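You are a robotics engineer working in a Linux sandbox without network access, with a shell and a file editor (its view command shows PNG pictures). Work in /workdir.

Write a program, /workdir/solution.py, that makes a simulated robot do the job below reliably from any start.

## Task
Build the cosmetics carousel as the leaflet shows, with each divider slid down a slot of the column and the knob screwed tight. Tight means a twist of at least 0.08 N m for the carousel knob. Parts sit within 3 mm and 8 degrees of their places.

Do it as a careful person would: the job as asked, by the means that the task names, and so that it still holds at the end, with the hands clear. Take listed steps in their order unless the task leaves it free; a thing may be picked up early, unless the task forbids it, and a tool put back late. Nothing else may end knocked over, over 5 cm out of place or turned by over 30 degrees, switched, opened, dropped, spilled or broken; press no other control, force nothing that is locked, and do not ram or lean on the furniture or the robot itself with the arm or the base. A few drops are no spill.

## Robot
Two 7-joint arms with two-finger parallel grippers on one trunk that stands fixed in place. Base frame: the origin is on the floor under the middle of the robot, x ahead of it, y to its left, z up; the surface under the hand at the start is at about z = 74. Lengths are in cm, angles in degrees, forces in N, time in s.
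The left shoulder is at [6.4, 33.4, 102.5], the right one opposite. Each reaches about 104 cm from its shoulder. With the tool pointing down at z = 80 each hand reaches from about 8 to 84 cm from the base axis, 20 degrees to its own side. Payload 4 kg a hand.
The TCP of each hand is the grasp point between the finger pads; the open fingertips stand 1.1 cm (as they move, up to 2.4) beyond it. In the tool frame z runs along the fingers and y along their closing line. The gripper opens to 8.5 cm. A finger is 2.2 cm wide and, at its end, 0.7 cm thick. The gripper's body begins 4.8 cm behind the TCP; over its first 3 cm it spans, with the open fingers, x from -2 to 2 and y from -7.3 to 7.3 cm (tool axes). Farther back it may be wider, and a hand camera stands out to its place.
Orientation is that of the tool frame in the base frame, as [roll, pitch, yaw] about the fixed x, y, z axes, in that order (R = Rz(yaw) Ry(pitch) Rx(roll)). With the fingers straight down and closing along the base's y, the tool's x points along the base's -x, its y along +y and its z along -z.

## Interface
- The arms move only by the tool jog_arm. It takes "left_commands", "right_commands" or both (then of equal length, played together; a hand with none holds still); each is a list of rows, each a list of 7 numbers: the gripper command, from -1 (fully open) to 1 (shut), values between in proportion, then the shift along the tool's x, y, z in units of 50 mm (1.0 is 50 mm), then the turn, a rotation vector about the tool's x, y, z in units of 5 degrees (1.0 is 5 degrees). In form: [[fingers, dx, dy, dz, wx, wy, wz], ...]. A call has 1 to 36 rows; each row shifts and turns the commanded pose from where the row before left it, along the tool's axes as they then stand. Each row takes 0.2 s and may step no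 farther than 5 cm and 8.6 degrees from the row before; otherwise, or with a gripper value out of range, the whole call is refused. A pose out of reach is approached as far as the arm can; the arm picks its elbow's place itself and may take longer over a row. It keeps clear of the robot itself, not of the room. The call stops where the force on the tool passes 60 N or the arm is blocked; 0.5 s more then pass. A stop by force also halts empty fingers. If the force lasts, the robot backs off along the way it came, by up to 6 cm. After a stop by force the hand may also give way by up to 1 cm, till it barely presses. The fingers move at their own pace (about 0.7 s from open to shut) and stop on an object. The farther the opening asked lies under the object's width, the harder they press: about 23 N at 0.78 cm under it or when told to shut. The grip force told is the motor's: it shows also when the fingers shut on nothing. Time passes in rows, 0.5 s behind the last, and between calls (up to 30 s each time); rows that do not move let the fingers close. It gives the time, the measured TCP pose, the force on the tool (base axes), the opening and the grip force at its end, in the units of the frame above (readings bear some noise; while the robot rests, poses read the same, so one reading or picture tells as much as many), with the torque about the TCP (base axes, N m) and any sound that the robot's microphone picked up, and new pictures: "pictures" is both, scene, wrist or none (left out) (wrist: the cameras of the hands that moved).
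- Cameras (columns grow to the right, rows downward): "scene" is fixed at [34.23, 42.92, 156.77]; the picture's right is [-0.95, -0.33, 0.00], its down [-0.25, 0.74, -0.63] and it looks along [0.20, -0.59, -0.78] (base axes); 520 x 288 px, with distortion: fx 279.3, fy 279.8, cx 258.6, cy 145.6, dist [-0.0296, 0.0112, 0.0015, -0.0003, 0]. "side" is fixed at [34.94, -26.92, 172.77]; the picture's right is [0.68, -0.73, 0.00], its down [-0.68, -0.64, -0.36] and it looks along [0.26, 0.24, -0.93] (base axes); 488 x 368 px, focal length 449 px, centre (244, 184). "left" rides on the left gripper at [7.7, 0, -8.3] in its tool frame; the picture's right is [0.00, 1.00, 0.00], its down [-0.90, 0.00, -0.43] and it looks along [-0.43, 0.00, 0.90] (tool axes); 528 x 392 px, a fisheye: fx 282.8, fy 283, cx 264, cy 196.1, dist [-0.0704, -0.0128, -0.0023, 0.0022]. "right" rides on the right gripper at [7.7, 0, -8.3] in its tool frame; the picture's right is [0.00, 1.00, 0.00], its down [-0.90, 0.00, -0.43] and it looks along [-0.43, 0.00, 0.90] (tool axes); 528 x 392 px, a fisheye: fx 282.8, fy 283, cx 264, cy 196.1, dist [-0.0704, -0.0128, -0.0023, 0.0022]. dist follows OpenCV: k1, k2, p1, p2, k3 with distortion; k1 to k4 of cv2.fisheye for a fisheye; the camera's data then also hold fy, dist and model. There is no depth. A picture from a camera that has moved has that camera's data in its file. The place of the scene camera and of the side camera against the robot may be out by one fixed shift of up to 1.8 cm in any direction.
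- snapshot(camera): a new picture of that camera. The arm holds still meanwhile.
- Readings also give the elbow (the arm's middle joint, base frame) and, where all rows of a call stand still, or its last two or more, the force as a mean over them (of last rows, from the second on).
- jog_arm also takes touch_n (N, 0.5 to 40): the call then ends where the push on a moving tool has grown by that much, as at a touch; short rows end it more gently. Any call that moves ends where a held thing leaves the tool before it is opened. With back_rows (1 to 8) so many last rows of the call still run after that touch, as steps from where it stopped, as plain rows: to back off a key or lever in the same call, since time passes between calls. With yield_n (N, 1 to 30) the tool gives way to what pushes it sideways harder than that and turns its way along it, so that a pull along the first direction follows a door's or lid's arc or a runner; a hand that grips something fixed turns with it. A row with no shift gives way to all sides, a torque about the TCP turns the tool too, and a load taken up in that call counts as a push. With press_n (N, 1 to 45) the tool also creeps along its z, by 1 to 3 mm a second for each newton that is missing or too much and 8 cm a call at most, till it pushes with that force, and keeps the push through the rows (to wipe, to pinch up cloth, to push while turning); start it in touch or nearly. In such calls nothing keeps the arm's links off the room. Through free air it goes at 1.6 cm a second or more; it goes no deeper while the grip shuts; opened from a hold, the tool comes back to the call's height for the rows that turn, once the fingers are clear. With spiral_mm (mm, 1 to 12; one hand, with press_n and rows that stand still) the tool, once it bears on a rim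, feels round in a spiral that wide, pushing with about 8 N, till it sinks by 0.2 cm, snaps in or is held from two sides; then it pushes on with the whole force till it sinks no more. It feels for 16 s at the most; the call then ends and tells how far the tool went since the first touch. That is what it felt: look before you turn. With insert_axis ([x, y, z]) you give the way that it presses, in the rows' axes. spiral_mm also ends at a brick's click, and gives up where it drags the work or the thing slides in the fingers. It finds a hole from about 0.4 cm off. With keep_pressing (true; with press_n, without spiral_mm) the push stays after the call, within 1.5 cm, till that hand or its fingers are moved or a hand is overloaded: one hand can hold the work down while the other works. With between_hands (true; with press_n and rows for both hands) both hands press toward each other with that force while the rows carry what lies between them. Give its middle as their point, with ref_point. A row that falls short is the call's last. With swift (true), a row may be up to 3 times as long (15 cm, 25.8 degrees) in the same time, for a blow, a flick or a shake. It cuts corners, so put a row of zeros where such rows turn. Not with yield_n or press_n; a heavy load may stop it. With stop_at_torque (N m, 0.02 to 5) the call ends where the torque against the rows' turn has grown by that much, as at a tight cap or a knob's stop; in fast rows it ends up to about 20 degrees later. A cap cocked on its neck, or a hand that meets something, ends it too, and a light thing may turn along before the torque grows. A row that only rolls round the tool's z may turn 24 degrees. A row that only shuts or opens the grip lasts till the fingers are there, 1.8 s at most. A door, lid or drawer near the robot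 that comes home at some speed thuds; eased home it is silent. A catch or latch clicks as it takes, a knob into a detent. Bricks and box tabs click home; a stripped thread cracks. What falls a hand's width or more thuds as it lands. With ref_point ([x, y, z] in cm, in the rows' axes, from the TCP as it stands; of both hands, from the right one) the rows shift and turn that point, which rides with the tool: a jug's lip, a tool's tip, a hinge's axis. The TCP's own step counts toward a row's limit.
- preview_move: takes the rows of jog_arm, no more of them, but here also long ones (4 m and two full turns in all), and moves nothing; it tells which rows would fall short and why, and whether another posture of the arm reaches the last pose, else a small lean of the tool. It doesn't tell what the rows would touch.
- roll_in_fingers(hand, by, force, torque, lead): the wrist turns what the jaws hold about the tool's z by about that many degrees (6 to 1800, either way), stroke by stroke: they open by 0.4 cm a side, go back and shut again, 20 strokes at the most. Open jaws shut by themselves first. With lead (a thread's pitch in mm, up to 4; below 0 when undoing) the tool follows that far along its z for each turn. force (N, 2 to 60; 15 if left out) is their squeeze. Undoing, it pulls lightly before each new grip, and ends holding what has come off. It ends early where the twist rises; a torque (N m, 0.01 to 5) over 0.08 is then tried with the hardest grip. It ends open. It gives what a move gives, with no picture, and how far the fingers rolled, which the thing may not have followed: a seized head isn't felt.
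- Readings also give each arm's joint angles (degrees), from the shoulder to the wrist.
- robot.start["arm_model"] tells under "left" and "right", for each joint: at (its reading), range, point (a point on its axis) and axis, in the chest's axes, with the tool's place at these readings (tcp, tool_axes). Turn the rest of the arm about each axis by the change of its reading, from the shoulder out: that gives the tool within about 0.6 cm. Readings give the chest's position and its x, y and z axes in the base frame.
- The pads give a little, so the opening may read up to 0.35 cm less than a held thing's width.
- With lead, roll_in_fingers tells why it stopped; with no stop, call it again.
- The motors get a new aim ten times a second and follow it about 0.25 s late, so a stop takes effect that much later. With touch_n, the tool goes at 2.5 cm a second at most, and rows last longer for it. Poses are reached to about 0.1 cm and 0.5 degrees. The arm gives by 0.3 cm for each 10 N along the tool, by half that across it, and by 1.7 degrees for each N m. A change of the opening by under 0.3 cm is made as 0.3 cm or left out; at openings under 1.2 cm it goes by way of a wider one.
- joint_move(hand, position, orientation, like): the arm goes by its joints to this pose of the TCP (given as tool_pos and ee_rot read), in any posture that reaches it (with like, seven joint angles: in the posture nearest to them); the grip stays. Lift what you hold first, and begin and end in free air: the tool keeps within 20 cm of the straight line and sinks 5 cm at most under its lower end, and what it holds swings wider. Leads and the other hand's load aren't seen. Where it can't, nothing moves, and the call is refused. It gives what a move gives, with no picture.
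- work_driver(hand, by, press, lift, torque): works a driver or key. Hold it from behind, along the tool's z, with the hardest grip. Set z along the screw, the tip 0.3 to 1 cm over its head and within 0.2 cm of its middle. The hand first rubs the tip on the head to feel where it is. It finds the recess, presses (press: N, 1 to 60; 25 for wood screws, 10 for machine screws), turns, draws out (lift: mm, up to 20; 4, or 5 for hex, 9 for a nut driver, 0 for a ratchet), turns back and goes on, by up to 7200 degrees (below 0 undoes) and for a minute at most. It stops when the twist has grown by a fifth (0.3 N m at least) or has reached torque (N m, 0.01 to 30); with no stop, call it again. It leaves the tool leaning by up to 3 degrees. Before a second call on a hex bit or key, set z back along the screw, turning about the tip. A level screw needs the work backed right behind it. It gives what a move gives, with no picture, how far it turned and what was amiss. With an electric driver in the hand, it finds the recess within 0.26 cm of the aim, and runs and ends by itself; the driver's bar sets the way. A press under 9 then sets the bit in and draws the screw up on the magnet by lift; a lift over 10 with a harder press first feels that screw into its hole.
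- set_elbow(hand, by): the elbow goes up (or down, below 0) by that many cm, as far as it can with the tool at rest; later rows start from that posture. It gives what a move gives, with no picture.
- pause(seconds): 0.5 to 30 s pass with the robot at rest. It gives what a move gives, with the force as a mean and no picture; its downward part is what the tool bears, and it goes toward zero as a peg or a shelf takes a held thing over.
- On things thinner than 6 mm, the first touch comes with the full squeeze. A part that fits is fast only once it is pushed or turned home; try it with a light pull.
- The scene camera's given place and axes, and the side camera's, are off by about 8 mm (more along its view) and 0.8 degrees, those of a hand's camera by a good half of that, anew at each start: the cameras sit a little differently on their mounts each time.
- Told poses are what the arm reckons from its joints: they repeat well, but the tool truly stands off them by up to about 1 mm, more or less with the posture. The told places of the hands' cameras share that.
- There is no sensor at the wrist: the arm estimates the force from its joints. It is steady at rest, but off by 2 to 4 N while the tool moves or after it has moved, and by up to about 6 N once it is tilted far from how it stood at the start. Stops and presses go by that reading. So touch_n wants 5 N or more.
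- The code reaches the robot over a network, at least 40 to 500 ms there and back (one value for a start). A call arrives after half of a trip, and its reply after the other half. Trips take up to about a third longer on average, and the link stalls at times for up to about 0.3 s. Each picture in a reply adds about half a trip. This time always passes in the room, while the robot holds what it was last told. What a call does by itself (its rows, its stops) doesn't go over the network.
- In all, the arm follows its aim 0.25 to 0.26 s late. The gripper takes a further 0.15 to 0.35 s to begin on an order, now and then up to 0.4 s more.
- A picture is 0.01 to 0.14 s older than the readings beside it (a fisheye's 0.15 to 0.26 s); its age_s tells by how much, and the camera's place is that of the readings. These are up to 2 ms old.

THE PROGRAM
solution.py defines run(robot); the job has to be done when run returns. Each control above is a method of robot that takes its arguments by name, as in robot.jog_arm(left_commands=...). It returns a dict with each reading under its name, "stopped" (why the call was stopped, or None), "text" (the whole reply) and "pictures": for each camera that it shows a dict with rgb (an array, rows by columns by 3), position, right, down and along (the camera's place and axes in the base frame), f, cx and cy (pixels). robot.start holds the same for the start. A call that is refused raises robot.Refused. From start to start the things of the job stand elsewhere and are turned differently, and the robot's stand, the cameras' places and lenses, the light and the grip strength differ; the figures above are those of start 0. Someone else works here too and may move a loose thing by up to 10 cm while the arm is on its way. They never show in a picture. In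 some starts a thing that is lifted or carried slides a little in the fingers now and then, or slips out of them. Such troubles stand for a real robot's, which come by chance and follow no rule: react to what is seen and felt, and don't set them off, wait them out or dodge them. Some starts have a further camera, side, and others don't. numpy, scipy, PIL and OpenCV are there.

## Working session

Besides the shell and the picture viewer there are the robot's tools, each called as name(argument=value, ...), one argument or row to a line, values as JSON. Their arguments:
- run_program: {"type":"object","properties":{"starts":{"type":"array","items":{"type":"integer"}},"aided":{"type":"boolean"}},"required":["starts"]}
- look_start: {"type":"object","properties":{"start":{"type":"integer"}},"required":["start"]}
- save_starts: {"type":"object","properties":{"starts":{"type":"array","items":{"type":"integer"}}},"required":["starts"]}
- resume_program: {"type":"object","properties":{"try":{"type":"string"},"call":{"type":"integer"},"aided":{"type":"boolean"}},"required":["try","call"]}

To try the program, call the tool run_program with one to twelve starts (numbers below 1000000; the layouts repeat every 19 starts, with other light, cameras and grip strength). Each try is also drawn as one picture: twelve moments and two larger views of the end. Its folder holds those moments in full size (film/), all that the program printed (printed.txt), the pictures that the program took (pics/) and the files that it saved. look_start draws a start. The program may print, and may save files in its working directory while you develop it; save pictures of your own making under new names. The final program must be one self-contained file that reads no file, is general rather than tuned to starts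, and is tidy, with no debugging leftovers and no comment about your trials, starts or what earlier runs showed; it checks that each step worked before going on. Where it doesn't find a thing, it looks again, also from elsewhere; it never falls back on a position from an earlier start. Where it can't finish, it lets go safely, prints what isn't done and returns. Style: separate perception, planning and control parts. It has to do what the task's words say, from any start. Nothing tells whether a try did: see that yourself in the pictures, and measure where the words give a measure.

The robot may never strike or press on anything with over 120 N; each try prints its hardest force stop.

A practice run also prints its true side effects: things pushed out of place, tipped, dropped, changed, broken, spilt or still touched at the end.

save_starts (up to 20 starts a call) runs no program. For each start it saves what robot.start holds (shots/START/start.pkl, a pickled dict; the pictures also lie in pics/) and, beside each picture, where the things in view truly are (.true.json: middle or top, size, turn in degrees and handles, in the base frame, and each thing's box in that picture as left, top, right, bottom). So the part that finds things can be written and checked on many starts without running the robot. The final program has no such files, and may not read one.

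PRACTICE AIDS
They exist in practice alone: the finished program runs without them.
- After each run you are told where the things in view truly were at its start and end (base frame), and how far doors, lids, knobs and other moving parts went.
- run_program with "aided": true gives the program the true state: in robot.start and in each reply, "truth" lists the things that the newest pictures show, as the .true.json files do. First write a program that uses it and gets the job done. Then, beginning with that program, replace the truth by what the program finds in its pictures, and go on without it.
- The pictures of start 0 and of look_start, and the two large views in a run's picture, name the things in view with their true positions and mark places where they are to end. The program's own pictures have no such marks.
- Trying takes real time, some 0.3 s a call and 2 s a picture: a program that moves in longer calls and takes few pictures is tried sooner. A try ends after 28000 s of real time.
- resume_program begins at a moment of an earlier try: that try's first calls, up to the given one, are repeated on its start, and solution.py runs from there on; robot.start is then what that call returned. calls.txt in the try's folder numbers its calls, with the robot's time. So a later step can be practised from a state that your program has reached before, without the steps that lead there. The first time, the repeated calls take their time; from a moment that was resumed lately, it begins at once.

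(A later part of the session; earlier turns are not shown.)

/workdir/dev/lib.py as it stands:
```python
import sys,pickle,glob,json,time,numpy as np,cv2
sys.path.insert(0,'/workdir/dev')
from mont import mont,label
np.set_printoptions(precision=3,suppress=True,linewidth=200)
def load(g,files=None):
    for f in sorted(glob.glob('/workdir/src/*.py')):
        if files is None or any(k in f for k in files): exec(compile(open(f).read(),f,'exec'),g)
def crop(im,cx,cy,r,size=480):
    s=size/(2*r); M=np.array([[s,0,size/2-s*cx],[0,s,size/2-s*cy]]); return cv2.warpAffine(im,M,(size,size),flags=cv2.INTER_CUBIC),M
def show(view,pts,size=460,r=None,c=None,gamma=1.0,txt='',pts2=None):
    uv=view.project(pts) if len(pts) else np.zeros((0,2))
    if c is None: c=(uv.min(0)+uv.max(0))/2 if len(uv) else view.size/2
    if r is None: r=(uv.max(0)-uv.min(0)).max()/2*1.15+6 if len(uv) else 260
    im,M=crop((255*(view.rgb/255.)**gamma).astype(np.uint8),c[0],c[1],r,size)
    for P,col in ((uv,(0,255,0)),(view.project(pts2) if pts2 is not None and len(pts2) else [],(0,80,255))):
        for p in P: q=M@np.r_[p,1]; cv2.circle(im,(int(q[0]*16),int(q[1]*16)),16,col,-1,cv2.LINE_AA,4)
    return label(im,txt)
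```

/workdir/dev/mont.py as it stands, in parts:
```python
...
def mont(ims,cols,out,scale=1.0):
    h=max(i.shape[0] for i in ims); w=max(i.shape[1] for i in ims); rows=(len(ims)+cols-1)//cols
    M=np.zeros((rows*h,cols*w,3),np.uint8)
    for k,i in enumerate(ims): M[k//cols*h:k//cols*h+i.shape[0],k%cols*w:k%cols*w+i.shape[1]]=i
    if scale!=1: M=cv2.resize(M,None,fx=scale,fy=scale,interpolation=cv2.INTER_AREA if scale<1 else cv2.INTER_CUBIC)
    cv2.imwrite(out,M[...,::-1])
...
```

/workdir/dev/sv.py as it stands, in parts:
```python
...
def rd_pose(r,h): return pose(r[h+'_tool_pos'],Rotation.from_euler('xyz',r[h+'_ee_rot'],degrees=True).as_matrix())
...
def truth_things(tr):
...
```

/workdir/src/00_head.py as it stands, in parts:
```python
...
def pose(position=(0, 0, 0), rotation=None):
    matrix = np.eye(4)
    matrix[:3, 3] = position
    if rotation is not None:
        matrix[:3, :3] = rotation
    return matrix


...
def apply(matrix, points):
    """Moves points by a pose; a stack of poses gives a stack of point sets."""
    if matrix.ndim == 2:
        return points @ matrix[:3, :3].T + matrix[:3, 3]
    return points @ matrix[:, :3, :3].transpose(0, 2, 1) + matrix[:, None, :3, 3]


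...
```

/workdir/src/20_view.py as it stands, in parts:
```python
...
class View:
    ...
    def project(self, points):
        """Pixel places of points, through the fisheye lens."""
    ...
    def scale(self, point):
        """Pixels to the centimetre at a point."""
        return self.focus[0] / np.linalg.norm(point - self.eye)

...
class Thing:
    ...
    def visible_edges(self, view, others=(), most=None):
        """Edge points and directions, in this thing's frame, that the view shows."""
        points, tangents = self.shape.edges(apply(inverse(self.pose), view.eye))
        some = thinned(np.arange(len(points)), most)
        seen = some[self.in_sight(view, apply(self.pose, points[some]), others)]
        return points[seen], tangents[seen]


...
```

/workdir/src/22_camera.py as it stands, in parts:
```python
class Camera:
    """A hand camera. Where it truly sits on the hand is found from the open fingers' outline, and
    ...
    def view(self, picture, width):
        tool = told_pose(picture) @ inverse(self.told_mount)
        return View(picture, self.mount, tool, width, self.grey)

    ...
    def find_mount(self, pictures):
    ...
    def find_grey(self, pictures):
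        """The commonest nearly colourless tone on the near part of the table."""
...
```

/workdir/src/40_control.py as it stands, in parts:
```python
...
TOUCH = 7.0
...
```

```bash
cd /workdir && cat > dev/v.sh <<'E'
# v.sh run from to : condensed log
grep -v '^ *[0-9.]* c[0-9]*  s ' runs/$1/out.txt | sed -n "${2:-1},${3:-80}p" | sed -E 's/ +/ /g; s/\[ /[/g; s/ \]/]/g; s/, /,/g; s/the force on the tool changed by as much as was asked.*/TOUCH/; s/\{.touch_n.: 7.0\}/T/' | cut -c1-${4:-190}
E
sh dev/v.sh 008_start21 1 125
```

```text
 5.5 c1 . jog_ l 24 [42.03,21.98,101.01] F [-1.0,-0.4,-1.1] w 8.52 j [-21 1 -45 117 12 44 -31] 
 8.9 c4 . jog_ l 7 [63.41,29.05,99.87] F [-0.4,-0.9,0.5] w 8.52 j [-15 28 -31 88 23 49 -22] 
 11.6 c7 . jog_ l 5 [66.33,12.11,102.04] F [-1.7,1.1,1.8] w 8.52 j [9 31 -25 79 34 50 -46] 
 11.6 c9 ===== foot real 86
 11.6 c9 plan foot right [63.69 -0.1 88.34] [37.7 12. 0.1] final=False
 23.8 c10 . jog_ l 13 [32.02,47.98,102.22] F [0.7,-1.7,0.9] w 8.52 j [-46 1 -17 110 1 68 30] 
 25.8 c11 . jog_ r 7 [60.59,3.89,99.31] F [1.0,0.0,0.3] w 3.0 j [19 47 -37 54 28 74 -10] 
 25.8 c12 look #7 [60.54 3.9 99.35] [38.2 12.1 0.2]
 27.0 c13 . jog_ r 3 [63.67,-0.18,93.28] F [1.1,1.0,-0.5] w 3.0 j [14 50 -36 60 28 66 -8] 
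 27.0 c14 look #8 [63.66 -0.16 93.33] [37.1 11.6 0.4]
 27.0 c14 id 0.58 foot [63.95 0.09 82.04] tilt0.4 az35 yaw0.0 TRUE [64.0,0.0,81.9] y90.0 t0
 27.0 c14 plan foot right [63.71 0.01 88.56] [20. 12. -0.1] final=False
 29.1 c15 . jog_ r 6 [63.72,-0.04,90.56] F [0.1,1.2,1.0] w 3.0 j [18 50 -29 62 28 62 -26] 
 30.6 c16 . jog_ r 5 T [63.66,-0.02,88.55] F [1.2,0.6,-0.2] w 3.0 j [18 51 -29 64 30 60 -28] 
 30.6 c16 lower left -0.01 err [-0.05 -0.03 -0.01]
 31.8 c17 . jog_ r 1 [63.69,-0.08,88.57] F [1.8,-0.5,-0.4] w 0.81 j [18 51 -29 64 30 60 -28] 
 32.6 c18 . jog_ r 1 [63.65,0.17,89.71] F [1.3,1.1,-9.2] w 0.75 j [18 51 -30 63 29 62 -27] 
 34.8 c19 . jog_ r 8 [43.69,-0.18,90.26] F [0.3,1.4,-6.9] w 0.75 j [14 32 -39 102 30 43 -22] 
 34.8 c20 look #9 [43.66 -0.16 90.3] [45.2 12.6 -0.4]
 34.8 c20 hand 0.68 [-1.54 -0. 6.58] d[-0.43 -0. 0.14] rot[0.3 1.2 0.1] world [43.64 -0.24 83.55] TRUE [44.0,-0.1,83.5] y119.0 t1
 35.7 c21 . jog_ r 1 [44.04,0.11,89.76] F [0.1,0.1,-7.0] w 0.75 j [15 34 -39 99 30 45 -22] 
 37.6 c22 . jog_ r 7 T [44.03,0.21,87.84] F [1.0,-0.2,-4.9] w 0.75 j [16 35 -37 100 32 42 -23] 
 37.6 c22 lower left 0.09 err [0.01 0.01 0.09]
 39.0 c23 . jog_ r 1 [44.04,0.23,87.79] F [-0.1,0.0,0.3] w 3.03 j [17 35 -37 100 32 43 -23] 
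 40.4 c24 . jog_ r 4 [44.0,0.16,92.89] F [1.2,0.2,-1.3] w 3.03 j [14 32 -41 96 28 50 -20] 
 40.4 c25 look #10 [43.94 0.23 92.94] [44.8 11. -0.2]
 41.8 c26 . jog_ r 3 [40.53,3.77,98.84] F [1.5,1.0,0.2] w 3.03 j [18 28 -44 90 24 59 -22] 
 41.8 c27 look #11 [40.45 3.82 98.87] [44.8 11.1 0.4]
 41.8 c27 id 0.63 foot [43.96 0.32 80.96] tilt0.3 az1 yaw-135.1 TRUE [44.1,0.2,81.0] y119.0 t0
 41.8 c27 ===== bearing real 203
 41.8 c27 plan bearing left [68.96 34.96 77.8] [127.8 -36. -2.] final=True
 46.9 c28 . jog_ r 13 [32.13,-47.9,102.24] F [1.5,1.4,-1.8] w 3.03 j [-39 1 -10 110 1 69 29] 
 51.8 c29 . jog_ l 18 [65.04,31.86,88.7] F [0.2,0.9,0.6] w 7.23 j [-22 39 -11 95 -44 37 -81] 
 51.8 c30 look #12 [65.04 31.82 88.71] [128.4 -35.9 -1.6]
 53.1 c31 . jog_ l 3 [68.98,35.04,82.82] F [-1.2,0.3,-0.2] w 7.23 j [-23 49 -10 87 -44 38 -77] 
 53.1 c32 look #13 [68.9 34.98 82.84] [127.8 -35.9 -1.6]
 53.1 c32 id 0.47 bearing [69.23 34.56 76.2] tilt1.3 az151 yaw-3.6 TRUE [69.5,34.5,75.9] y90.0 t0
 53.1 c32 plan bearing left [68.8 34.17 78.06] [-133.3 -36. 1.5] final=True
 61.9 c33 . jog_ l 36 [65.96,37.11,89.02] F [-1.8,-1.8,0.2] w 7.23 j [-18 51 -32 63 26 72 70] 
 65.3 c34 . jog_ l 14 [65.18,37.56,89.09] F [-0.3,1.2,-0.3] w 7.23 j [-3 38 -19 99 68 44 72] 
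 65.3 c35 look #14 [65.22 37.6 89.14] [-133.2 -36.1 1.5]
 66.6 c36 . jog_ l 3 [68.88,34.21,83.05] F [-0.8,0.4,2.1] w 7.23 j [3 48 -16 92 71 44 66] 
 66.6 c37 look #15 [68.91 34.2 83.07] [-133.2 -36.2 1.5]
 66.6 c37 id 0.33 bearing [69.52 34.42 76.02] tilt1.9 az-162 yaw-2.2 TRUE [69.5,34.5,75.9] y90.0 t0
 66.6 c37 id 0.33 bearing [69.52 34.42 76.02] tilt1.9 az-162 yaw-2.2 TRUE [69.5,34.5,75.9] y90.0 t0
 66.6 c37 id 0.33 bearing [69.54 34.44 76.01] tilt2.3 az-156 yaw-1.8 TRUE [69.5,34.5,75.9] y90.0 t0
 66.6 c37 plan bearing left [69.11 34.84 77.92] [127.7 -36. -2.7] final=True
 75.8 c38 . jog_ l 36 [65.9,32.13,88.89] F [-1.2,-0.5,0.3] w 7.23 j [4 47 7 65 -6 69 -73] 
 79.1 c39 . jog_ l 14 [65.18,31.7,88.89] F [-2.5,1.3,0.3] w 7.23 j [-19 38 -7 95 -47 38 -79] 
 79.1 c40 look #16 [65.14 31.63 88.89] [127.8 -35.7 -2.2]
 80.4 c41 . jog_ l 3 [69.16,34.82,82.94] F [-1.8,-0.5,1.5] w 7.23 j [-21 49 -7 88 -48 37 -74] 
 80.4 c42 look #17 [69.12 34.78 82.97] [127.4 -36.2 -2.9]
 80.4 c42 id 0.39 bearing [69.28 34.61 76.22] tilt1.0 az110 yaw-5.1 TRUE [69.5,34.5,75.9] y90.0 t0
 80.4 c42 id 0.41 bearing [69.29 34.59 76.2] tilt1.5 az69 yaw-0.4 TRUE [69.5,34.5,75.9] y90.0 t0
 80.4 c42 plan bearing left [68.85 34.97 78.07] [145.2 -36. 1.8] final=True
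 83.2 c43 . jog_ l 6 [68.87,34.96,80.11] F [-1.6,-0.7,1.9] w 7.23 j [-21 49 -9 95 -58 26 -77] 
 84.9 c44 . jog_ l 6 T [68.85,34.95,78.0] F [-1.2,0.5,1.7] w 7.23 j [-22 52 -11 95 -60 23 -74] 
 84.9 c44 lower left -0.07 err [0. -0.02 -0.07]
 86.6 c45 . jog_ l 1 [68.85,34.97,78.09] F [-1.0,-0.2,0.0] w 5.07 j [-22 51 -12 95 -60 22 -74] 
 87.9 c46 . jog_ l 4 [68.83,34.99,81.55] F [-1.0,0.5,-1.1] w 5.07 j [-20 48 -8 94 -57 28 -79] 
 95.8 c47 . jog_ l 36 [52.53,12.86,91.58] F [-0.9,0.6,0.5] w 5.04 j [10 35 -22 85 15 62 19] 
 99.2 c48 . jog_ l 14 [48.31,7.25,91.55] F [-1.9,-0.8,0.3] w 5.04 j [38 47 -20 74 41 89 38] 
 99.2 c49 look #18 [48.33 7.32 91.6] [-105.1 -35.8 -0.1]
 100.0 c50 . jog_ l 1 [45.34,7.22,91.64] F [-2.0,1.4,0.9] w 5.04 j [40 45 -21 78 40 88 35] 
 100.0 c51 look #19 [45.4 7.29 91.71] [-105. -35.7 -0.1]
 100.0 c51 hand 0.55 [0.7 0.01 1.99] d[0.08 0.01 0.13] rot[-0.6 0.4 0.5] world [45.54 7.86 89.68] TRUE [45.5,8.1,89.5] y-162.0 t1
 100.0 c51 id 0.27 foot [44.17 0.34 81.01] tilt0.5 az-86 yaw0.0 TRUE [44.1,0.2,81.0] y119.0 t0
 100.0 c51 rod 0.60 [44.18 0.29 88.] stack [44.17 0.34 81.] TRUE [44.1,0.2,81.0] y119.0 t0
 100.0 c51 aim end [44.01 -0.28 78.38] [-104.4 -36. 1.] rise 12.10
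 105.5 c52 . jog_ l 23 [44.02,-0.23,91.4] F [-0.4,-0.9,-1.5] w 5.04 j [47 52 -21 64 39 96 34] 
 106.2 c53 . jog_ l 1 [43.99,-0.28,90.94] F [-1.7,-0.1,-1.3] w 5.04 j [47 52 -21 66 39 95 33] 
 107.7 c54 . jog_ l 8 T [43.98,-0.28,90.56] F [-0.9,-0.8,1.6] w 5.04 j [47 52 -21 66 39 94 33] stopped in row 4 (left hand): TOUCH
 109.1 c55 . jog_ l 7 T [43.99,-0.3,90.56] F [-1.2,-0.3,0.6] w 5.04 j [47 52 -21 65 39 95 33] stopped in row 4 (left hand): TOUCH
 109.1 c55 lower left 1.28 err [-0.02 -0.02 1.28]
 119.1 c56 . jog_ l 3 {'press_n': 8,'spiral_mm': 3,'insert_axis': [0.5877852522924729,0.015531057149882954,0.8088679023495]} [43.93,-0.55,82.57] F [-0.1,0.5,0.1] w 5.04 j [48 58 -19 69 40 87
 119.1 c57 look #20 [43.94 -0.48 82.6] [-104.3 -36.1 1.3]
 119.1 c57 hand 0.71 [0.7 0.02 2.] d[-0.01 0. 0.02] rot[-0.2 0.1 0.2] world [44.11 0.11 80.57] TRUE [44.2,0.3,80.4] y-162.0 t0
 121.8 c58 . jog_ l 10 T [43.91,-0.5,78.38] F [-2.0,-4.1,1.7] w 5.04 j [48 62 -19 69 41 83 27] 
 121.8 c58 lower left 0.00 err [-0.1 -0.22 0.]
 123.5 c59 . jog_ l 1 [43.91,-0.51,78.34] F [-1.7,0.7,1.2] w 7.29 j [48 62 -19 69 41 83 27] 
 124.9 c60 . jog_ l 4 [43.95,-0.25,83.39] F [-0.9,0.1,1.2] w 7.29 j [48 57 -19 69 40 87 29] 
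 124.9 c61 look #21 [44.02 -0.19 83.43] [-104.9 -36.1 0.7]
 129.4 c62 . jog_ l 19 [37.01,3.2,89.32] F [-1.4,1.1,1.7] w 7.29 j [48 45 -22 83 36 87 23] 
 129.4 c63 look #22 [37.05 3.25 89.36] [-104.4 -35.6 0.9]
 129.4 c63 id 0.52 bearing [44.11 0.16 76.25] tilt1.7 az-114 yaw74.6 TRUE [44.1,0.3,76.0] y-163.0 t0
 129.4 c63 ===== large dish real 348
 129.4 c63 plan large dish left [67.01 28.66 78.07] [-11.6 -0. 0.] final=True
 133.1 c64 . jog_ l 14 [66.14,23.69,89.05] F [-0.3,-0.3,0.0] w 2.52 j [4 49 -9 61 7 71 -1] 
 133.1 c65 look #23 [66.04 23.75 89.03] [-11.9 -0.5 -0.1]
 134.6 c66 . jog_ l 3 [66.97,28.61,83.07] F [-2.6,0.3,-0.4] w 2.52 j [0 52 -9 65 8 63 2] 
 134.6 c67 look #24 [66.92 28.67 83.07] [-11.6 -0. 0.4]
 134.6 c67 id 0.58 large dish [65.5 20.68 76.19] tilt0.4 az-62 yaw-0.2 TRUE [65.5,20.5,76.0] y90.0 t0
 134.6 c67 plan large dish left [67.94 28.55 78.19] [-17.2 -0. 0.3] final=True
 136.0 c68 . jog_ l 3 [68.04,28.52,80.21] F [-0.9,-1.4,1.1] w 2.52 j [0 56 -10 63 9 62 8] 
 137.8 c69 . jog_ l 6 T [67.84,28.56,78.16] F [-1.0,0.0,2.6] w 2.52 j [0 57 -9 65 10 58 7] 
 137.8 c69 lower left -0.03 err [-0.1 0.01 -0.03]
 139.2 c70 . jog_ l 1 [67.82,28.56,78.18] F [-2.4,0.4,3.2] w 0.33 j [0 57 -9 65 10 58 7] 
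 140.5 c71 . jog_ l 4 [68.01,28.54,81.74] F [-1.9,0.3,-2.3] w 0.33 j [0 55 -10 62 9 63 8] 
 144.0 c72 . jog_ l 14 [39.23,9.02,92.22] F [-3.7,-0.1,-0.3] w 0.33 j [21 23 -19 104 9 55 -14] 
 144.0 c73 look #25 [39.18 9.16 92.25] [-30.2 -0.2 -0.]
 145.7 c74 . jog_ l 5 [40.77,2.98,92.44] F [-0.4,-0.8,1.0] w 0.33 j [28 28 -19 94 11 59 -20] 
 145.7 c75 look #26 [40.73 3.08 92.45] [-30.3 0.1 0.2]
 145.7 c75 hand 0.68 [0.24 8.15 2.24] d[0.24 -0.1 0.29] rot[0.6 -0.1 0.] world [36.84 -4.08 90.19] TRUE [36.8,-4.2,90.1] y78.0 t1
 145.7 c75 id 0.53 foot [44.07 0.41 81.04] tilt0.1 az-70 yaw0.0 TRUE [44.1,0.2,81.0] y119.0 t0
 145.7 c75 rod 0.71 [44.08 0.4 88.08] stack [44.07 0.41 81.] TRUE [44.1,0.2,81.0] y119.0 t0
 145.7 c75 aim end [47.94 7.61 79.99] [-30. 0.4 -0.6] rise 11.35
 147.5 c76 . jog_ l 5 [47.99,7.7,92.34] F [-3.7,-1.1,0.0] w 0.33 j [19 32 -18 88 10 61 -9] 
 148.3 c77 . jog_ l 1 [47.92,7.63,91.67] F [-2.6,-1.4,0.3] w 0.33 j [20 32 -18 89 10 60 -9] 
 150.5 c78 . jog_ l 8 T [47.92,7.56,90.2] F [-1.1,-1.4,0.7] w 0.33 j [20 34 -17 90 11 58 -10] 
 150.5 c78 lower left 0.06 err [-0.02 -0.05 0.06]
 150.5 c79 look #27 [47.89 7.65 90.21] [-29.8 0.2 -0.4]
 150.5 c79 hand 0.62 [0.28 8.14 2.14] d[0.04 -0.01 -0.1] rot[-0.3 0. -0.] world [44.09 0.43 88.13] TRUE [44.0,0.3,88.0] y78.0 t0
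 155.6 c80 . jog_ l 22 T [47.99,7.6,79.87] F [-0.4,-2.5,0.3] w 0.33 j [22 42 -14 96 14 43 -12] 
 155.6 c80 lower left -0.12 err [0.05 -0.01 -0.12]
 156.7 c81 . jog_ l 1 [47.96,7.66,79.85] F [-0.4,0.3,1.3] w 2.49 j [22 42 -14 96 14 43 -12] 
 158.1 c82 . jog_ l 4 [48.05,7.64,84.93] F [-0.6,-0.6,-0.5] w 2.49 j [21 38 -16 94 12 50 -11] 
 158.1 c83 look #28 [48.01 7.73 84.97] [-29.8 0.3 -0.4]
 159.4 c84 . jog_ l 3 [50.45,11.9,90.87] F [-0.3,-0.4,0.4] w 2.49 j [14 33 -17 89 10 59 -4] 
 159.4 c85 look #29 [50.41 11.99 90.87] [-29.7 -0.1 -0.5]
 159.4 c85 id 0.26 large dish [44.19 0.53 77.39] tilt4.2 az24 yaw60.0 TRUE [44.1,0.3,77.6] y78.0 t0
 159.4 c85 id 0.26 large dish [44.19 0.53 77.39] tilt4.2 az24 yaw60.0 TRUE [44.1,0.3,77.6] y78.0 t0
 159.4 c85 id 0.37 large dish [44.2 0.52 77.67] tilt2.3 az20 yaw59.8 TRUE [44.1,0.3,77.6] y78.0 t0
 159.4 c85 END real 415
```

```bash
cd /workdir && sh dev/v.sh 008_start19 1 400 | sed -n '/===== bearing/,$p' | grep -v look | head -42; echo; sh dev/v.sh 008_start22 1 400 | sed -n '/===== bearing/,$p' | grep -v -E "look|jog_ . [0-9]+ \[" | head -40
```

```text
 41.1 c27 ===== bearing real 194
 41.1 c27 plan bearing right [64.2 23.74 77.79] [80.5 45. -0.6] final=True
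 44.6 c28 . jog_ r 9 [59.21,24.65,88.74] F [2.5,1.4,-2.1] w 7.27 j [48 56 26 67 -77 49 91] 
 45.8 c30 . jog_ r 3 [64.24,23.78,82.75] F [1.1,1.2,-1.2] w 7.27 j [42 65 24 58 -78 50 93] 
 45.8 c31 id 0.23 bearing [64.44 24.57 76.07] tilt1.8 az-126 yaw0.4 TRUE [64.5,24.5,75.9] y90.0 t0
 45.8 c31 id 0.25 bearing [64.48 24.57 75.7] tilt0.4 az168 yaw-0.0 TRUE [64.5,24.5,75.9] y90.0 t0
 45.8 c31 id 0.63 bearing [64.43 24.35 76.75] tilt0.4 az-174 yaw0.0 TRUE [64.5,24.5,75.9] y90.0 t0
 45.8 c31 plan bearing right [64.31 23.66 78.48] [81.4 45. -0.5] final=True
 48.0 c32 . jog_ r 3 [64.32,23.65,80.47] F [2.9,2.8,-1.5] w 7.27 j [42 67 24 58 -81 50 96] 
 49.5 c33 . jog_ r 5 T [64.3,23.69,78.49] F [3.0,-0.2,-1.7] w 7.27 j [42 69 23 57 -81 49 97] 
 49.5 c33 lower left 0.01 err [-0.01 0.03 0.01]
 51.7 c34 . jog_ r 1 [64.16,23.79,78.84] F [1.2,1.4,2.1] w 0.0 j [42 69 23 56 -81 49 97] 
 51.7 c34 TROUBLE the fingers missed the bearing
 53.8 c35 . jog_ r 1 [64.15,23.75,78.81] F [3.2,1.9,-1.8] w 7.24 j [42 69 23 57 -81 49 97] 
 53.8 c35 plan bearing right [63.73 24.28 78.46] [6. 45. -0.] final=True
 58.1 c36 . jog_ r 11 [64.36,19.2,89.15] F [3.4,0.2,-1.3] w 7.24 j [82 75 81 66 -60 44 -17] 
 59.3 c38 . jog_ r 3 [63.74,24.22,83.45] F [2.0,0.8,0.4] w 7.24 j [80 82 81 55 -59 46 -29] 
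 59.3 c39 id 0.45 bearing [65.44 24.55 76.85] tilt0.2 az44 yaw0.0 TRUE [65.7,24.5,75.9] y88.0 t0
 59.3 c39 plan bearing right [64.76 24.38 78.56] [14.3 45. -0.2] final=True
 61.6 c40 . jog_ r 5 [64.79,24.5,80.61] F [1.0,2.3,-0.6] w 7.24 j [79 81 74 61 -66 35 -11] 
 63.3 c41 . jog_ r 6 T [64.75,24.37,78.55] F [1.9,4.0,0.3] w 7.24 j [79 83 73 61 -66 34 -11] 
 63.3 c41 lower left -0.01 err [-0.01 -0.01 -0.01]
 65.5 c42 . jog_ r 1 [64.77,24.54,78.91] F [3.2,3.3,2.0] w 0.0 j [79 82 73 60 -66 34 -12] 
 65.5 c42 TROUBLE the fingers missed the bearing
 67.4 c43 . jog_ r 1 [64.82,24.54,78.91] F [1.3,0.5,-2.8] w 7.27 j [79 82 73 60 -66 35 -12] 
 67.4 c43 plan bearing right [64.76 24.38 78.56] [14.3 45. -0.2] final=True
 69.6 c44 . jog_ r 4 [65.91,19.35,89.21] F [2.4,1.4,0.1] w 7.27 j [79 70 73 69 -65 38 -1] 
 70.8 c46 . jog_ r 3 [64.75,24.4,83.55] F [2.8,0.7,-0.1] w 7.27 j [79 79 74 60 -62 38 -13] 
 70.8 c47 id 0.31 bearing [66.49 22.37 76.19] tilt0.4 az27 yaw-0.1 TRUE [66.7,22.3,75.7] y85.0 t9
 70.8 c47 id 0.31 bearing [66.49 22.37 76.19] tilt0.4 az27 yaw-0.1 TRUE [66.7,22.3,75.7] y85.0 t9
 70.8 c47 id 0.32 bearing [66.49 22.37 76.21] tilt0.7 az24 yaw-0.1 TRUE [66.7,22.3,75.7] y85.0 t9
 70.8 c47 plan bearing right [65.8 22.26 77.92] [9.2 45. -0.3] final=True
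 73.3 c48 . jog_ r 5 [65.85,22.26,79.93] F [2.6,1.8,0.5] w 7.27 j [79 83 76 60 -63 38 -19] 
 75.0 c49 . jog_ r 6 T [65.82,22.28,77.89] F [2.8,1.8,1.1] w 7.27 j [78 84 75 60 -64 36 -20] 
 75.0 c49 lower left -0.03 err [0.02 0.02 -0.03]
 76.8 c50 . jog_ r 1 [65.86,22.27,78.34] F [2.5,3.7,2.3] w 0.0 j [78 84 75 60 -63 37 -20] stopped in row 1 (right hand): the held thing left the tool; the commanded pose is now the 
 76.8 c50 TROUBLE the fingers missed the bearing
 78.6 c51 . jog_ r 1 [65.82,22.26,78.35] F [2.4,2.2,0.2] w 7.24 j [78 84 75 60 -63 37 -20] 
 79.9 c52 . jog_ r 4 [65.85,22.27,81.35] F [1.1,2.7,-1.0] w 7.24 j [78 81 76 60 -61 39 -20] 
 79.9 c52 plan bearing right [66.44 21.67 77.95] [83.4 45. 0.8] final=True
 83.9 c53 . jog_ r 11 [61.48,22.13,88.87] F [3.9,2.3,-1.3] w 7.24 j [28 57 -9 61 -43 41 80] 
 85.3 c55 . jog_ r 3 [66.46,21.71,82.88] F [2.8,0.7,-1.4] w 7.24 j [26 68 -9 48 -42 46 82] 

 42.6 c27 ===== bearing real 203
 42.6 c27 plan bearing left [64.12 34.74 77.9] [140.3 -36. -1.1] final=True
 50.5 c31 id 0.46 bearing [64.34 34.62 76.2] tilt1.2 az166 yaw-0.8 TRUE [64.5,34.5,75.9] y90.0 t0
 50.5 c31 plan bearing left [64.02 34.13 78.06] [-118.4 -36. 1.5] final=True
 64.0 c36 id 0.35 bearing [64.38 34.33 76.17] tilt1.4 az-164 yaw0.1 TRUE [64.5,34.5,75.9] y90.0 t0
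 64.0 c36 id 0.35 bearing [64.38 34.35 76.15] tilt1.1 az-141 yaw-0.1 TRUE [64.5,34.5,75.9] y90.0 t0
 64.0 c36 id 0.35 bearing [64.38 34.35 76.15] tilt1.3 az-146 yaw-0.3 TRUE [64.5,34.5,75.9] y90.0 t0
 64.0 c36 plan bearing left [63.92 34.7 78.01] [138.2 -36. -1.5] final=True
 77.6 c41 id 0.47 bearing [64.32 34.65 76.32] tilt0.7 az129 yaw-1.4 TRUE [64.5,34.5,75.9] y90.0 t0
 77.6 c41 plan bearing left [63.95 34.19 78.15] [-125.8 -36. 0.9] final=True
 91.4 c46 id 0.35 bearing [64.34 34.38 76.16] tilt1.0 az-160 yaw-0.7 TRUE [64.5,34.5,75.9] y90.0 t0
 91.4 c46 id 0.35 bearing [64.35 34.4 76.13] tilt1.0 az-137 yaw-0.0 TRUE [64.5,34.5,75.9] y90.0 t0
 91.4 c46 id 0.36 bearing [64.35 34.4 76.14] tilt1.2 az-142 yaw-0.2 TRUE [64.5,34.5,75.9] y90.0 t0
 91.4 c46 plan bearing left [63.96 34.83 77.99] [127.5 -36. -1.4] final=True
 105.0 c51 id 0.35 bearing [64.42 34.67 75.98] tilt1.5 az164 yaw-1.5 TRUE [64.5,34.5,75.9] y90.0 t0
 105.0 c51 id 0.36 bearing [64.41 34.65 75.96] tilt1.4 az132 yaw-0.3 TRUE [64.5,34.5,75.9] y90.0 t0
 105.0 c51 id 0.36 bearing [64.44 34.62 75.94] tilt1.9 az132 yaw-0.4 TRUE [64.5,34.5,75.9] y90.0 t0
 105.0 c51 TROUBLE the bearing isn't seen the same way twice
 105.0 c51 plan bearing left [63.97 34.27 77.83] [-136.9 -36. 2.3] final=True
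 118.9 c56 id 0.35 bearing [64.36 34.44 76.07] tilt1.8 az-179 yaw2.1 TRUE [64.5,34.5,75.9] y90.0 t0
 118.9 c56 id 0.35 bearing [64.4 34.46 76.03] tilt1.6 az-148 yaw0.0 TRUE [64.5,34.5,75.9] y90.0 t0
 118.9 c56 id 0.36 bearing [64.42 34.47 76.01] tilt2.1 az-149 yaw0.0 TRUE [64.5,34.5,75.9] y90.0 t0
 118.9 c56 plan bearing left [63.95 34.82 77.92] [135. -36. -2.5] final=True
 132.8 c61 id 0.31 bearing [64.51 34.65 75.97] tilt2.4 az-175 yaw-1.8 TRUE [64.5,34.5,75.9] y90.0 t0
 132.8 c61 id 0.31 bearing [64.51 34.65 75.97] tilt2.4 az-175 yaw-1.8 TRUE [64.5,34.5,75.9] y90.0 t0
 132.8 c61 id 0.32 bearing [64.52 34.62 75.96] tilt2.5 az175 yaw-2.8 TRUE [64.5,34.5,75.9] y90.0 t0
 132.8 c61 plan bearing left [63.85 34.85 77.7] [159.2 -45. -0.9] final=True
 138.4 c63 . jog_ l 6 T [63.84,34.83,77.64] F [0.8,-0.1,2.6] w 7.25 j [-13 49 2 119 -138 36 -12] 
 138.4 c63 lower left -0.06 err [-0.01 -0.02 -0.06]
 147.2 c69 hand 0.57 [0.93 -0.01 1.38] d[0.2 -0.01 -0.35] rot[0.2 2.7 -0.2] world [42.32 -7.28 89.8] TRUE [42.3,-7.6,89.7] y35.0 t2
 147.2 c69 id 0.23 foot [39.39 -0.12 80.97] tilt1.0 az-63 yaw0.1 TRUE [39.2,0.0,81.0] y82.0 t0
 147.2 c69 rod 0.55 [39.43 -0.17 87.91] stack [39.39 -0.12 81.] TRUE [39.2,0.0,81.0] y82.0 t0
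 147.2 c69 aim end [39.34 0.14 77.89] [104.7 -45.3 -0.4] rise 12.10
 151.9 c72 . jog_ l 8 T [39.28,0.1,90.16] F [0.4,1.5,1.0] w 5.15 j [-24 50 -73 131 -62 -15 -63] stopped in row 5 (left hand): TOUCH
 153.3 c73 . jog_ l 7 T [39.42,0.07,90.02] F [0.2,0.9,1.0] w 5.15 j [-24 49 -72 130 -63 -14 -63] stopped in row 4 (left hand): TOUCH
 153.3 c73 lower left 1.23 err [0.08 -0.07 1.23]
 170.6 c74 . jog_ l 3 {'press_n': 8,'spiral_mm': 3,'insert_axis': [0.7071067811865476,-0.004936496497917053,0.7070895494930796]} [39.9,-1.16,82.03] F [-0.1,1.0,1.9] w 5.05 j [-19 69 -70 131 
 170.6 c75 hand 0.45 [0.79 -0.01 1.16] d[-0.14 0. -0.22] rot[0.1 58.6 -0.9] world [40.04 -1.4 80.67] TRUE [40.1,-1.9,80.5] y33.0 t60
 173.2 c76 . jog_ l 10 T [39.75,-0.41,79.66] F [1.7,-0.6,3.0] w 5.05 j [-20 74 -69 132 -40 -33 -69] stopped in row 8 (left hand): TOUCH
 174.4 c77 . jog_ l 5 T [39.72,-0.39,79.66] F [1.3,-1.2,3.0] w 5.05 j [-20 73 -68 132 -40 -32 -68] stopped in row 3 (left hand): TOUCH
```

```bash
cd /workdir && cat > dev/rl.py <<'E'
# read recorder logs
from sv import *
def calls(run):
    f=open(f'/workdir/runs/{run}/log.pkl','rb'); out=[]
    while True:
        try: out.append(pickle.load(f))
        except Exception: return out
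def run_views(run):
    C=calls(run); st=C[0][2]; cams={}; V={}; last=st; n=0
    snaps=[(k['camera'],r) for nm,k,r in C if nm=='snapshot']
    for h in('left','right'):
        P=[st['pictures'][h]]+[r['pictures'][h] for c,r in snaps[:6] if c==h]
        c=cams[h]=Camera(P[0],rd_pose(st,h)); c.find_mount(P); c.find_grey(P[:2]); c.pics=P
    for nm,k,r in C[1:]:
        if isinstance(r,str): continue
        if nm=='snapshot':
            n+=1; h=k['camera']; v=V[n]=cams[h].view(r['pictures'][h],float(np.clip(last[h+'_grip_width'],0,8.5))); v.raw=r.get('truth',[]); v.T=truth_things(v.raw); v.side=h; v.last=last; v.pic=r['pictures'][h]; v.cam=cams[h]; v.reply=r
        elif 't' in r: last=r
    return V
def true(v,name): return [t for t in v.T if t.name==name.split()[0]]
E
cat > dev/t8.py <<'E'
from rl import *
ims=[]
for run,idx in(('008_start19',(12,13)),('008_start21',(12,13)),('008_start21',(18,19))):
    V=run_views(run); 
    for i in idx:
        v=V[i]; t=true(v,'bearing')[0]
        if i<14: t.pose[2,3]=75.95
        ims.append(show(v,apply(t.pose,t.visible_edges(v)[0]),520,r=3.6*v.scale(t.position),gamma=.8,c=v.project(t.position)))
print({k:(x if k not in('pictures','truth','text') else '') for k,x in v.reply.items()},v.pic['age_s'],v.last['t'])
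print([(t['name'],t['size'],t['foot_top_z']) for t in V[6].raw+V[5].raw if 'size' in t])
mont(ims,3,'v/a.png',1)
E
python3 dev/t8.py
```

```text
{'stopped': None, 'text': '', 'taken': '', 'truth': '', 'pictures': ''} 0.208 100.0
[('thrust bearing', [5.0, 5.0, 0.9], [75.5, 76.4]), ('large carousel dish', [16.8, 16.8, 2.2], [74.9, 77.1]), ('slotted column', [3.6, 3.6, 9.0], [74.9, 83.9]), ('pink divider', [6.8, 0.9, 8.9], [74.9, 83.8]), ('pink divider', [6.8, 0.9, 8.9], [74.9, 83.8]), ('pink divider', [6.8, 0.9, 8.9], [74.9, 83.8]), ('pink divider', [6.8, 0.9, 8.9], [74.9, 83.8]), ('small carousel dish', [10.3, 10.3, 1.5], [74.9, 76.4]), ('carousel washer', [2.6, 2.6, 0.4], [75.7, 76.1]), ('carousel knob', [2.8, 2.8, 3.0], [74.0, 77.0]), ('carousel foot', [14.0, 14.0, 14.0], [74.9, 88.9]), ('carousel parts board', [78.0, 27.0, 2.7], [74.0, 76.7]), ('carousel leaflet', [42.0, 19.3, 26.5], [74.0, 100.5]), ('thrust bearing', [5.0, 5.0, 0.9], [75.5, 76.4]), ('large carousel dish', [16.8, 16.8, 2.2], [74.9, 77.1]), ('slotted column', [3.6, 3.6, 9.0], [74.9, 83.9]), ('pink divider', [6.8, 0.9, 8.9], [74.9, 83.8]), ('pink divider', [6.8, 0.9, 8.9], [74.9, 83.8]), ('pink divider', [6.8, 0.9, 8.9], [74.9, 83.8]), ('pink divider', [6.8, 0.9, 8.9], [74.9, 83.8]), ('small carousel dish', [10.3, 10.3, 1.5], [74.9, 76.4]), ('carousel washer', [2.6, 2.6, 0.4], [75.7, 76.1]), ('carousel knob', [2.8, 2.8, 3.0], [74.0, 77.0]), ('carousel foot', [14.0, 14.0, 14.0], [74.9, 88.9]), ('carousel parts board', [78.0, 27.0, 2.7], [74.0, 76.7]), ('carousel leaflet', [42.0, 19.3, 26.5], [74.0, 100.5])]
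```

View /workdir/v/a.png

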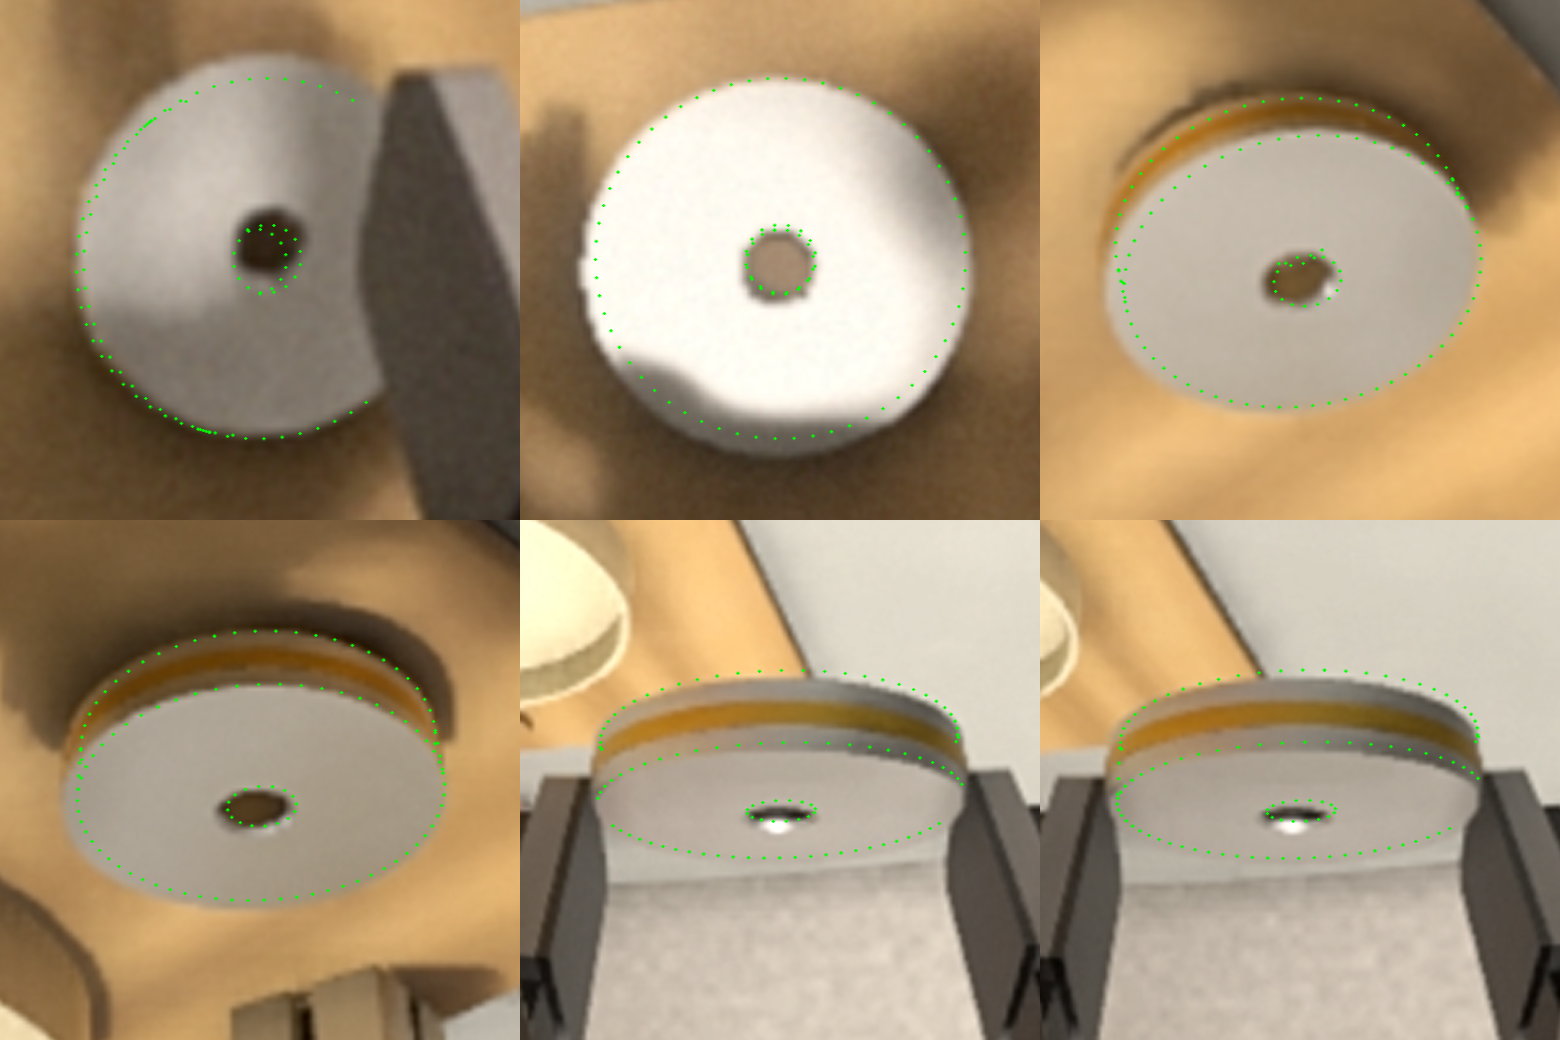

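```bash
cd /workdir; ls; wc -l src/*.py; ls dev runs | head -80; nproc
```

```text
cache
dev
pics
runs
shots
solution.py
src
start0
tools_truth.py
v
  136 src/00_head.py
  103 src/10_shapes.py
  111 src/12_models.py
  287 src/20_view.py
   44 src/22_camera.py
  174 src/24_search.py
  172 src/26_scene.py
   56 src/30_reach.py
  279 src/32_plan.py
  142 src/40_control.py
  284 src/50_job.py
 1788 total
dev:
a1.py
base.py
base2.py
c1.py
cal1.py
cal_0.0.pkl
cal_0.5.pkl
crop.py
e1.py
e2.py
e3.py
f1.py
f2.py
f3.py
fingers.pkl
fingers0.01.pkl
fingers0.6.pkl
lib.py
m2.py
mk.sh
mont.py
ov1.py
ov2.py
ov3.py
p1.py
p2.sh
plan_view.py
r1.py
rec.py
rl.py
sv.py
t1.py
t2.py
t3.py
t4.py
t5.py
t6.py
t7.py
t8.py
v.sh

runs:
002_start1
003_start0
003_start10
003_start13
003_start14
004_start13
004_start15
004_start3
004_start4
004_start7
005_start13
005_start15
005_start3
005_start7
006_start19
006_start20
006_start21
006_start22
006_start23
006_start24
006_start25
006_start26
006_start27
006_start28
006_start29
006_start30
007_start28
007_start31
007_start32
007_start33
007_start34
007_start35
007_start36
007_start37
008_start19
008_start21
008_start22
2
```

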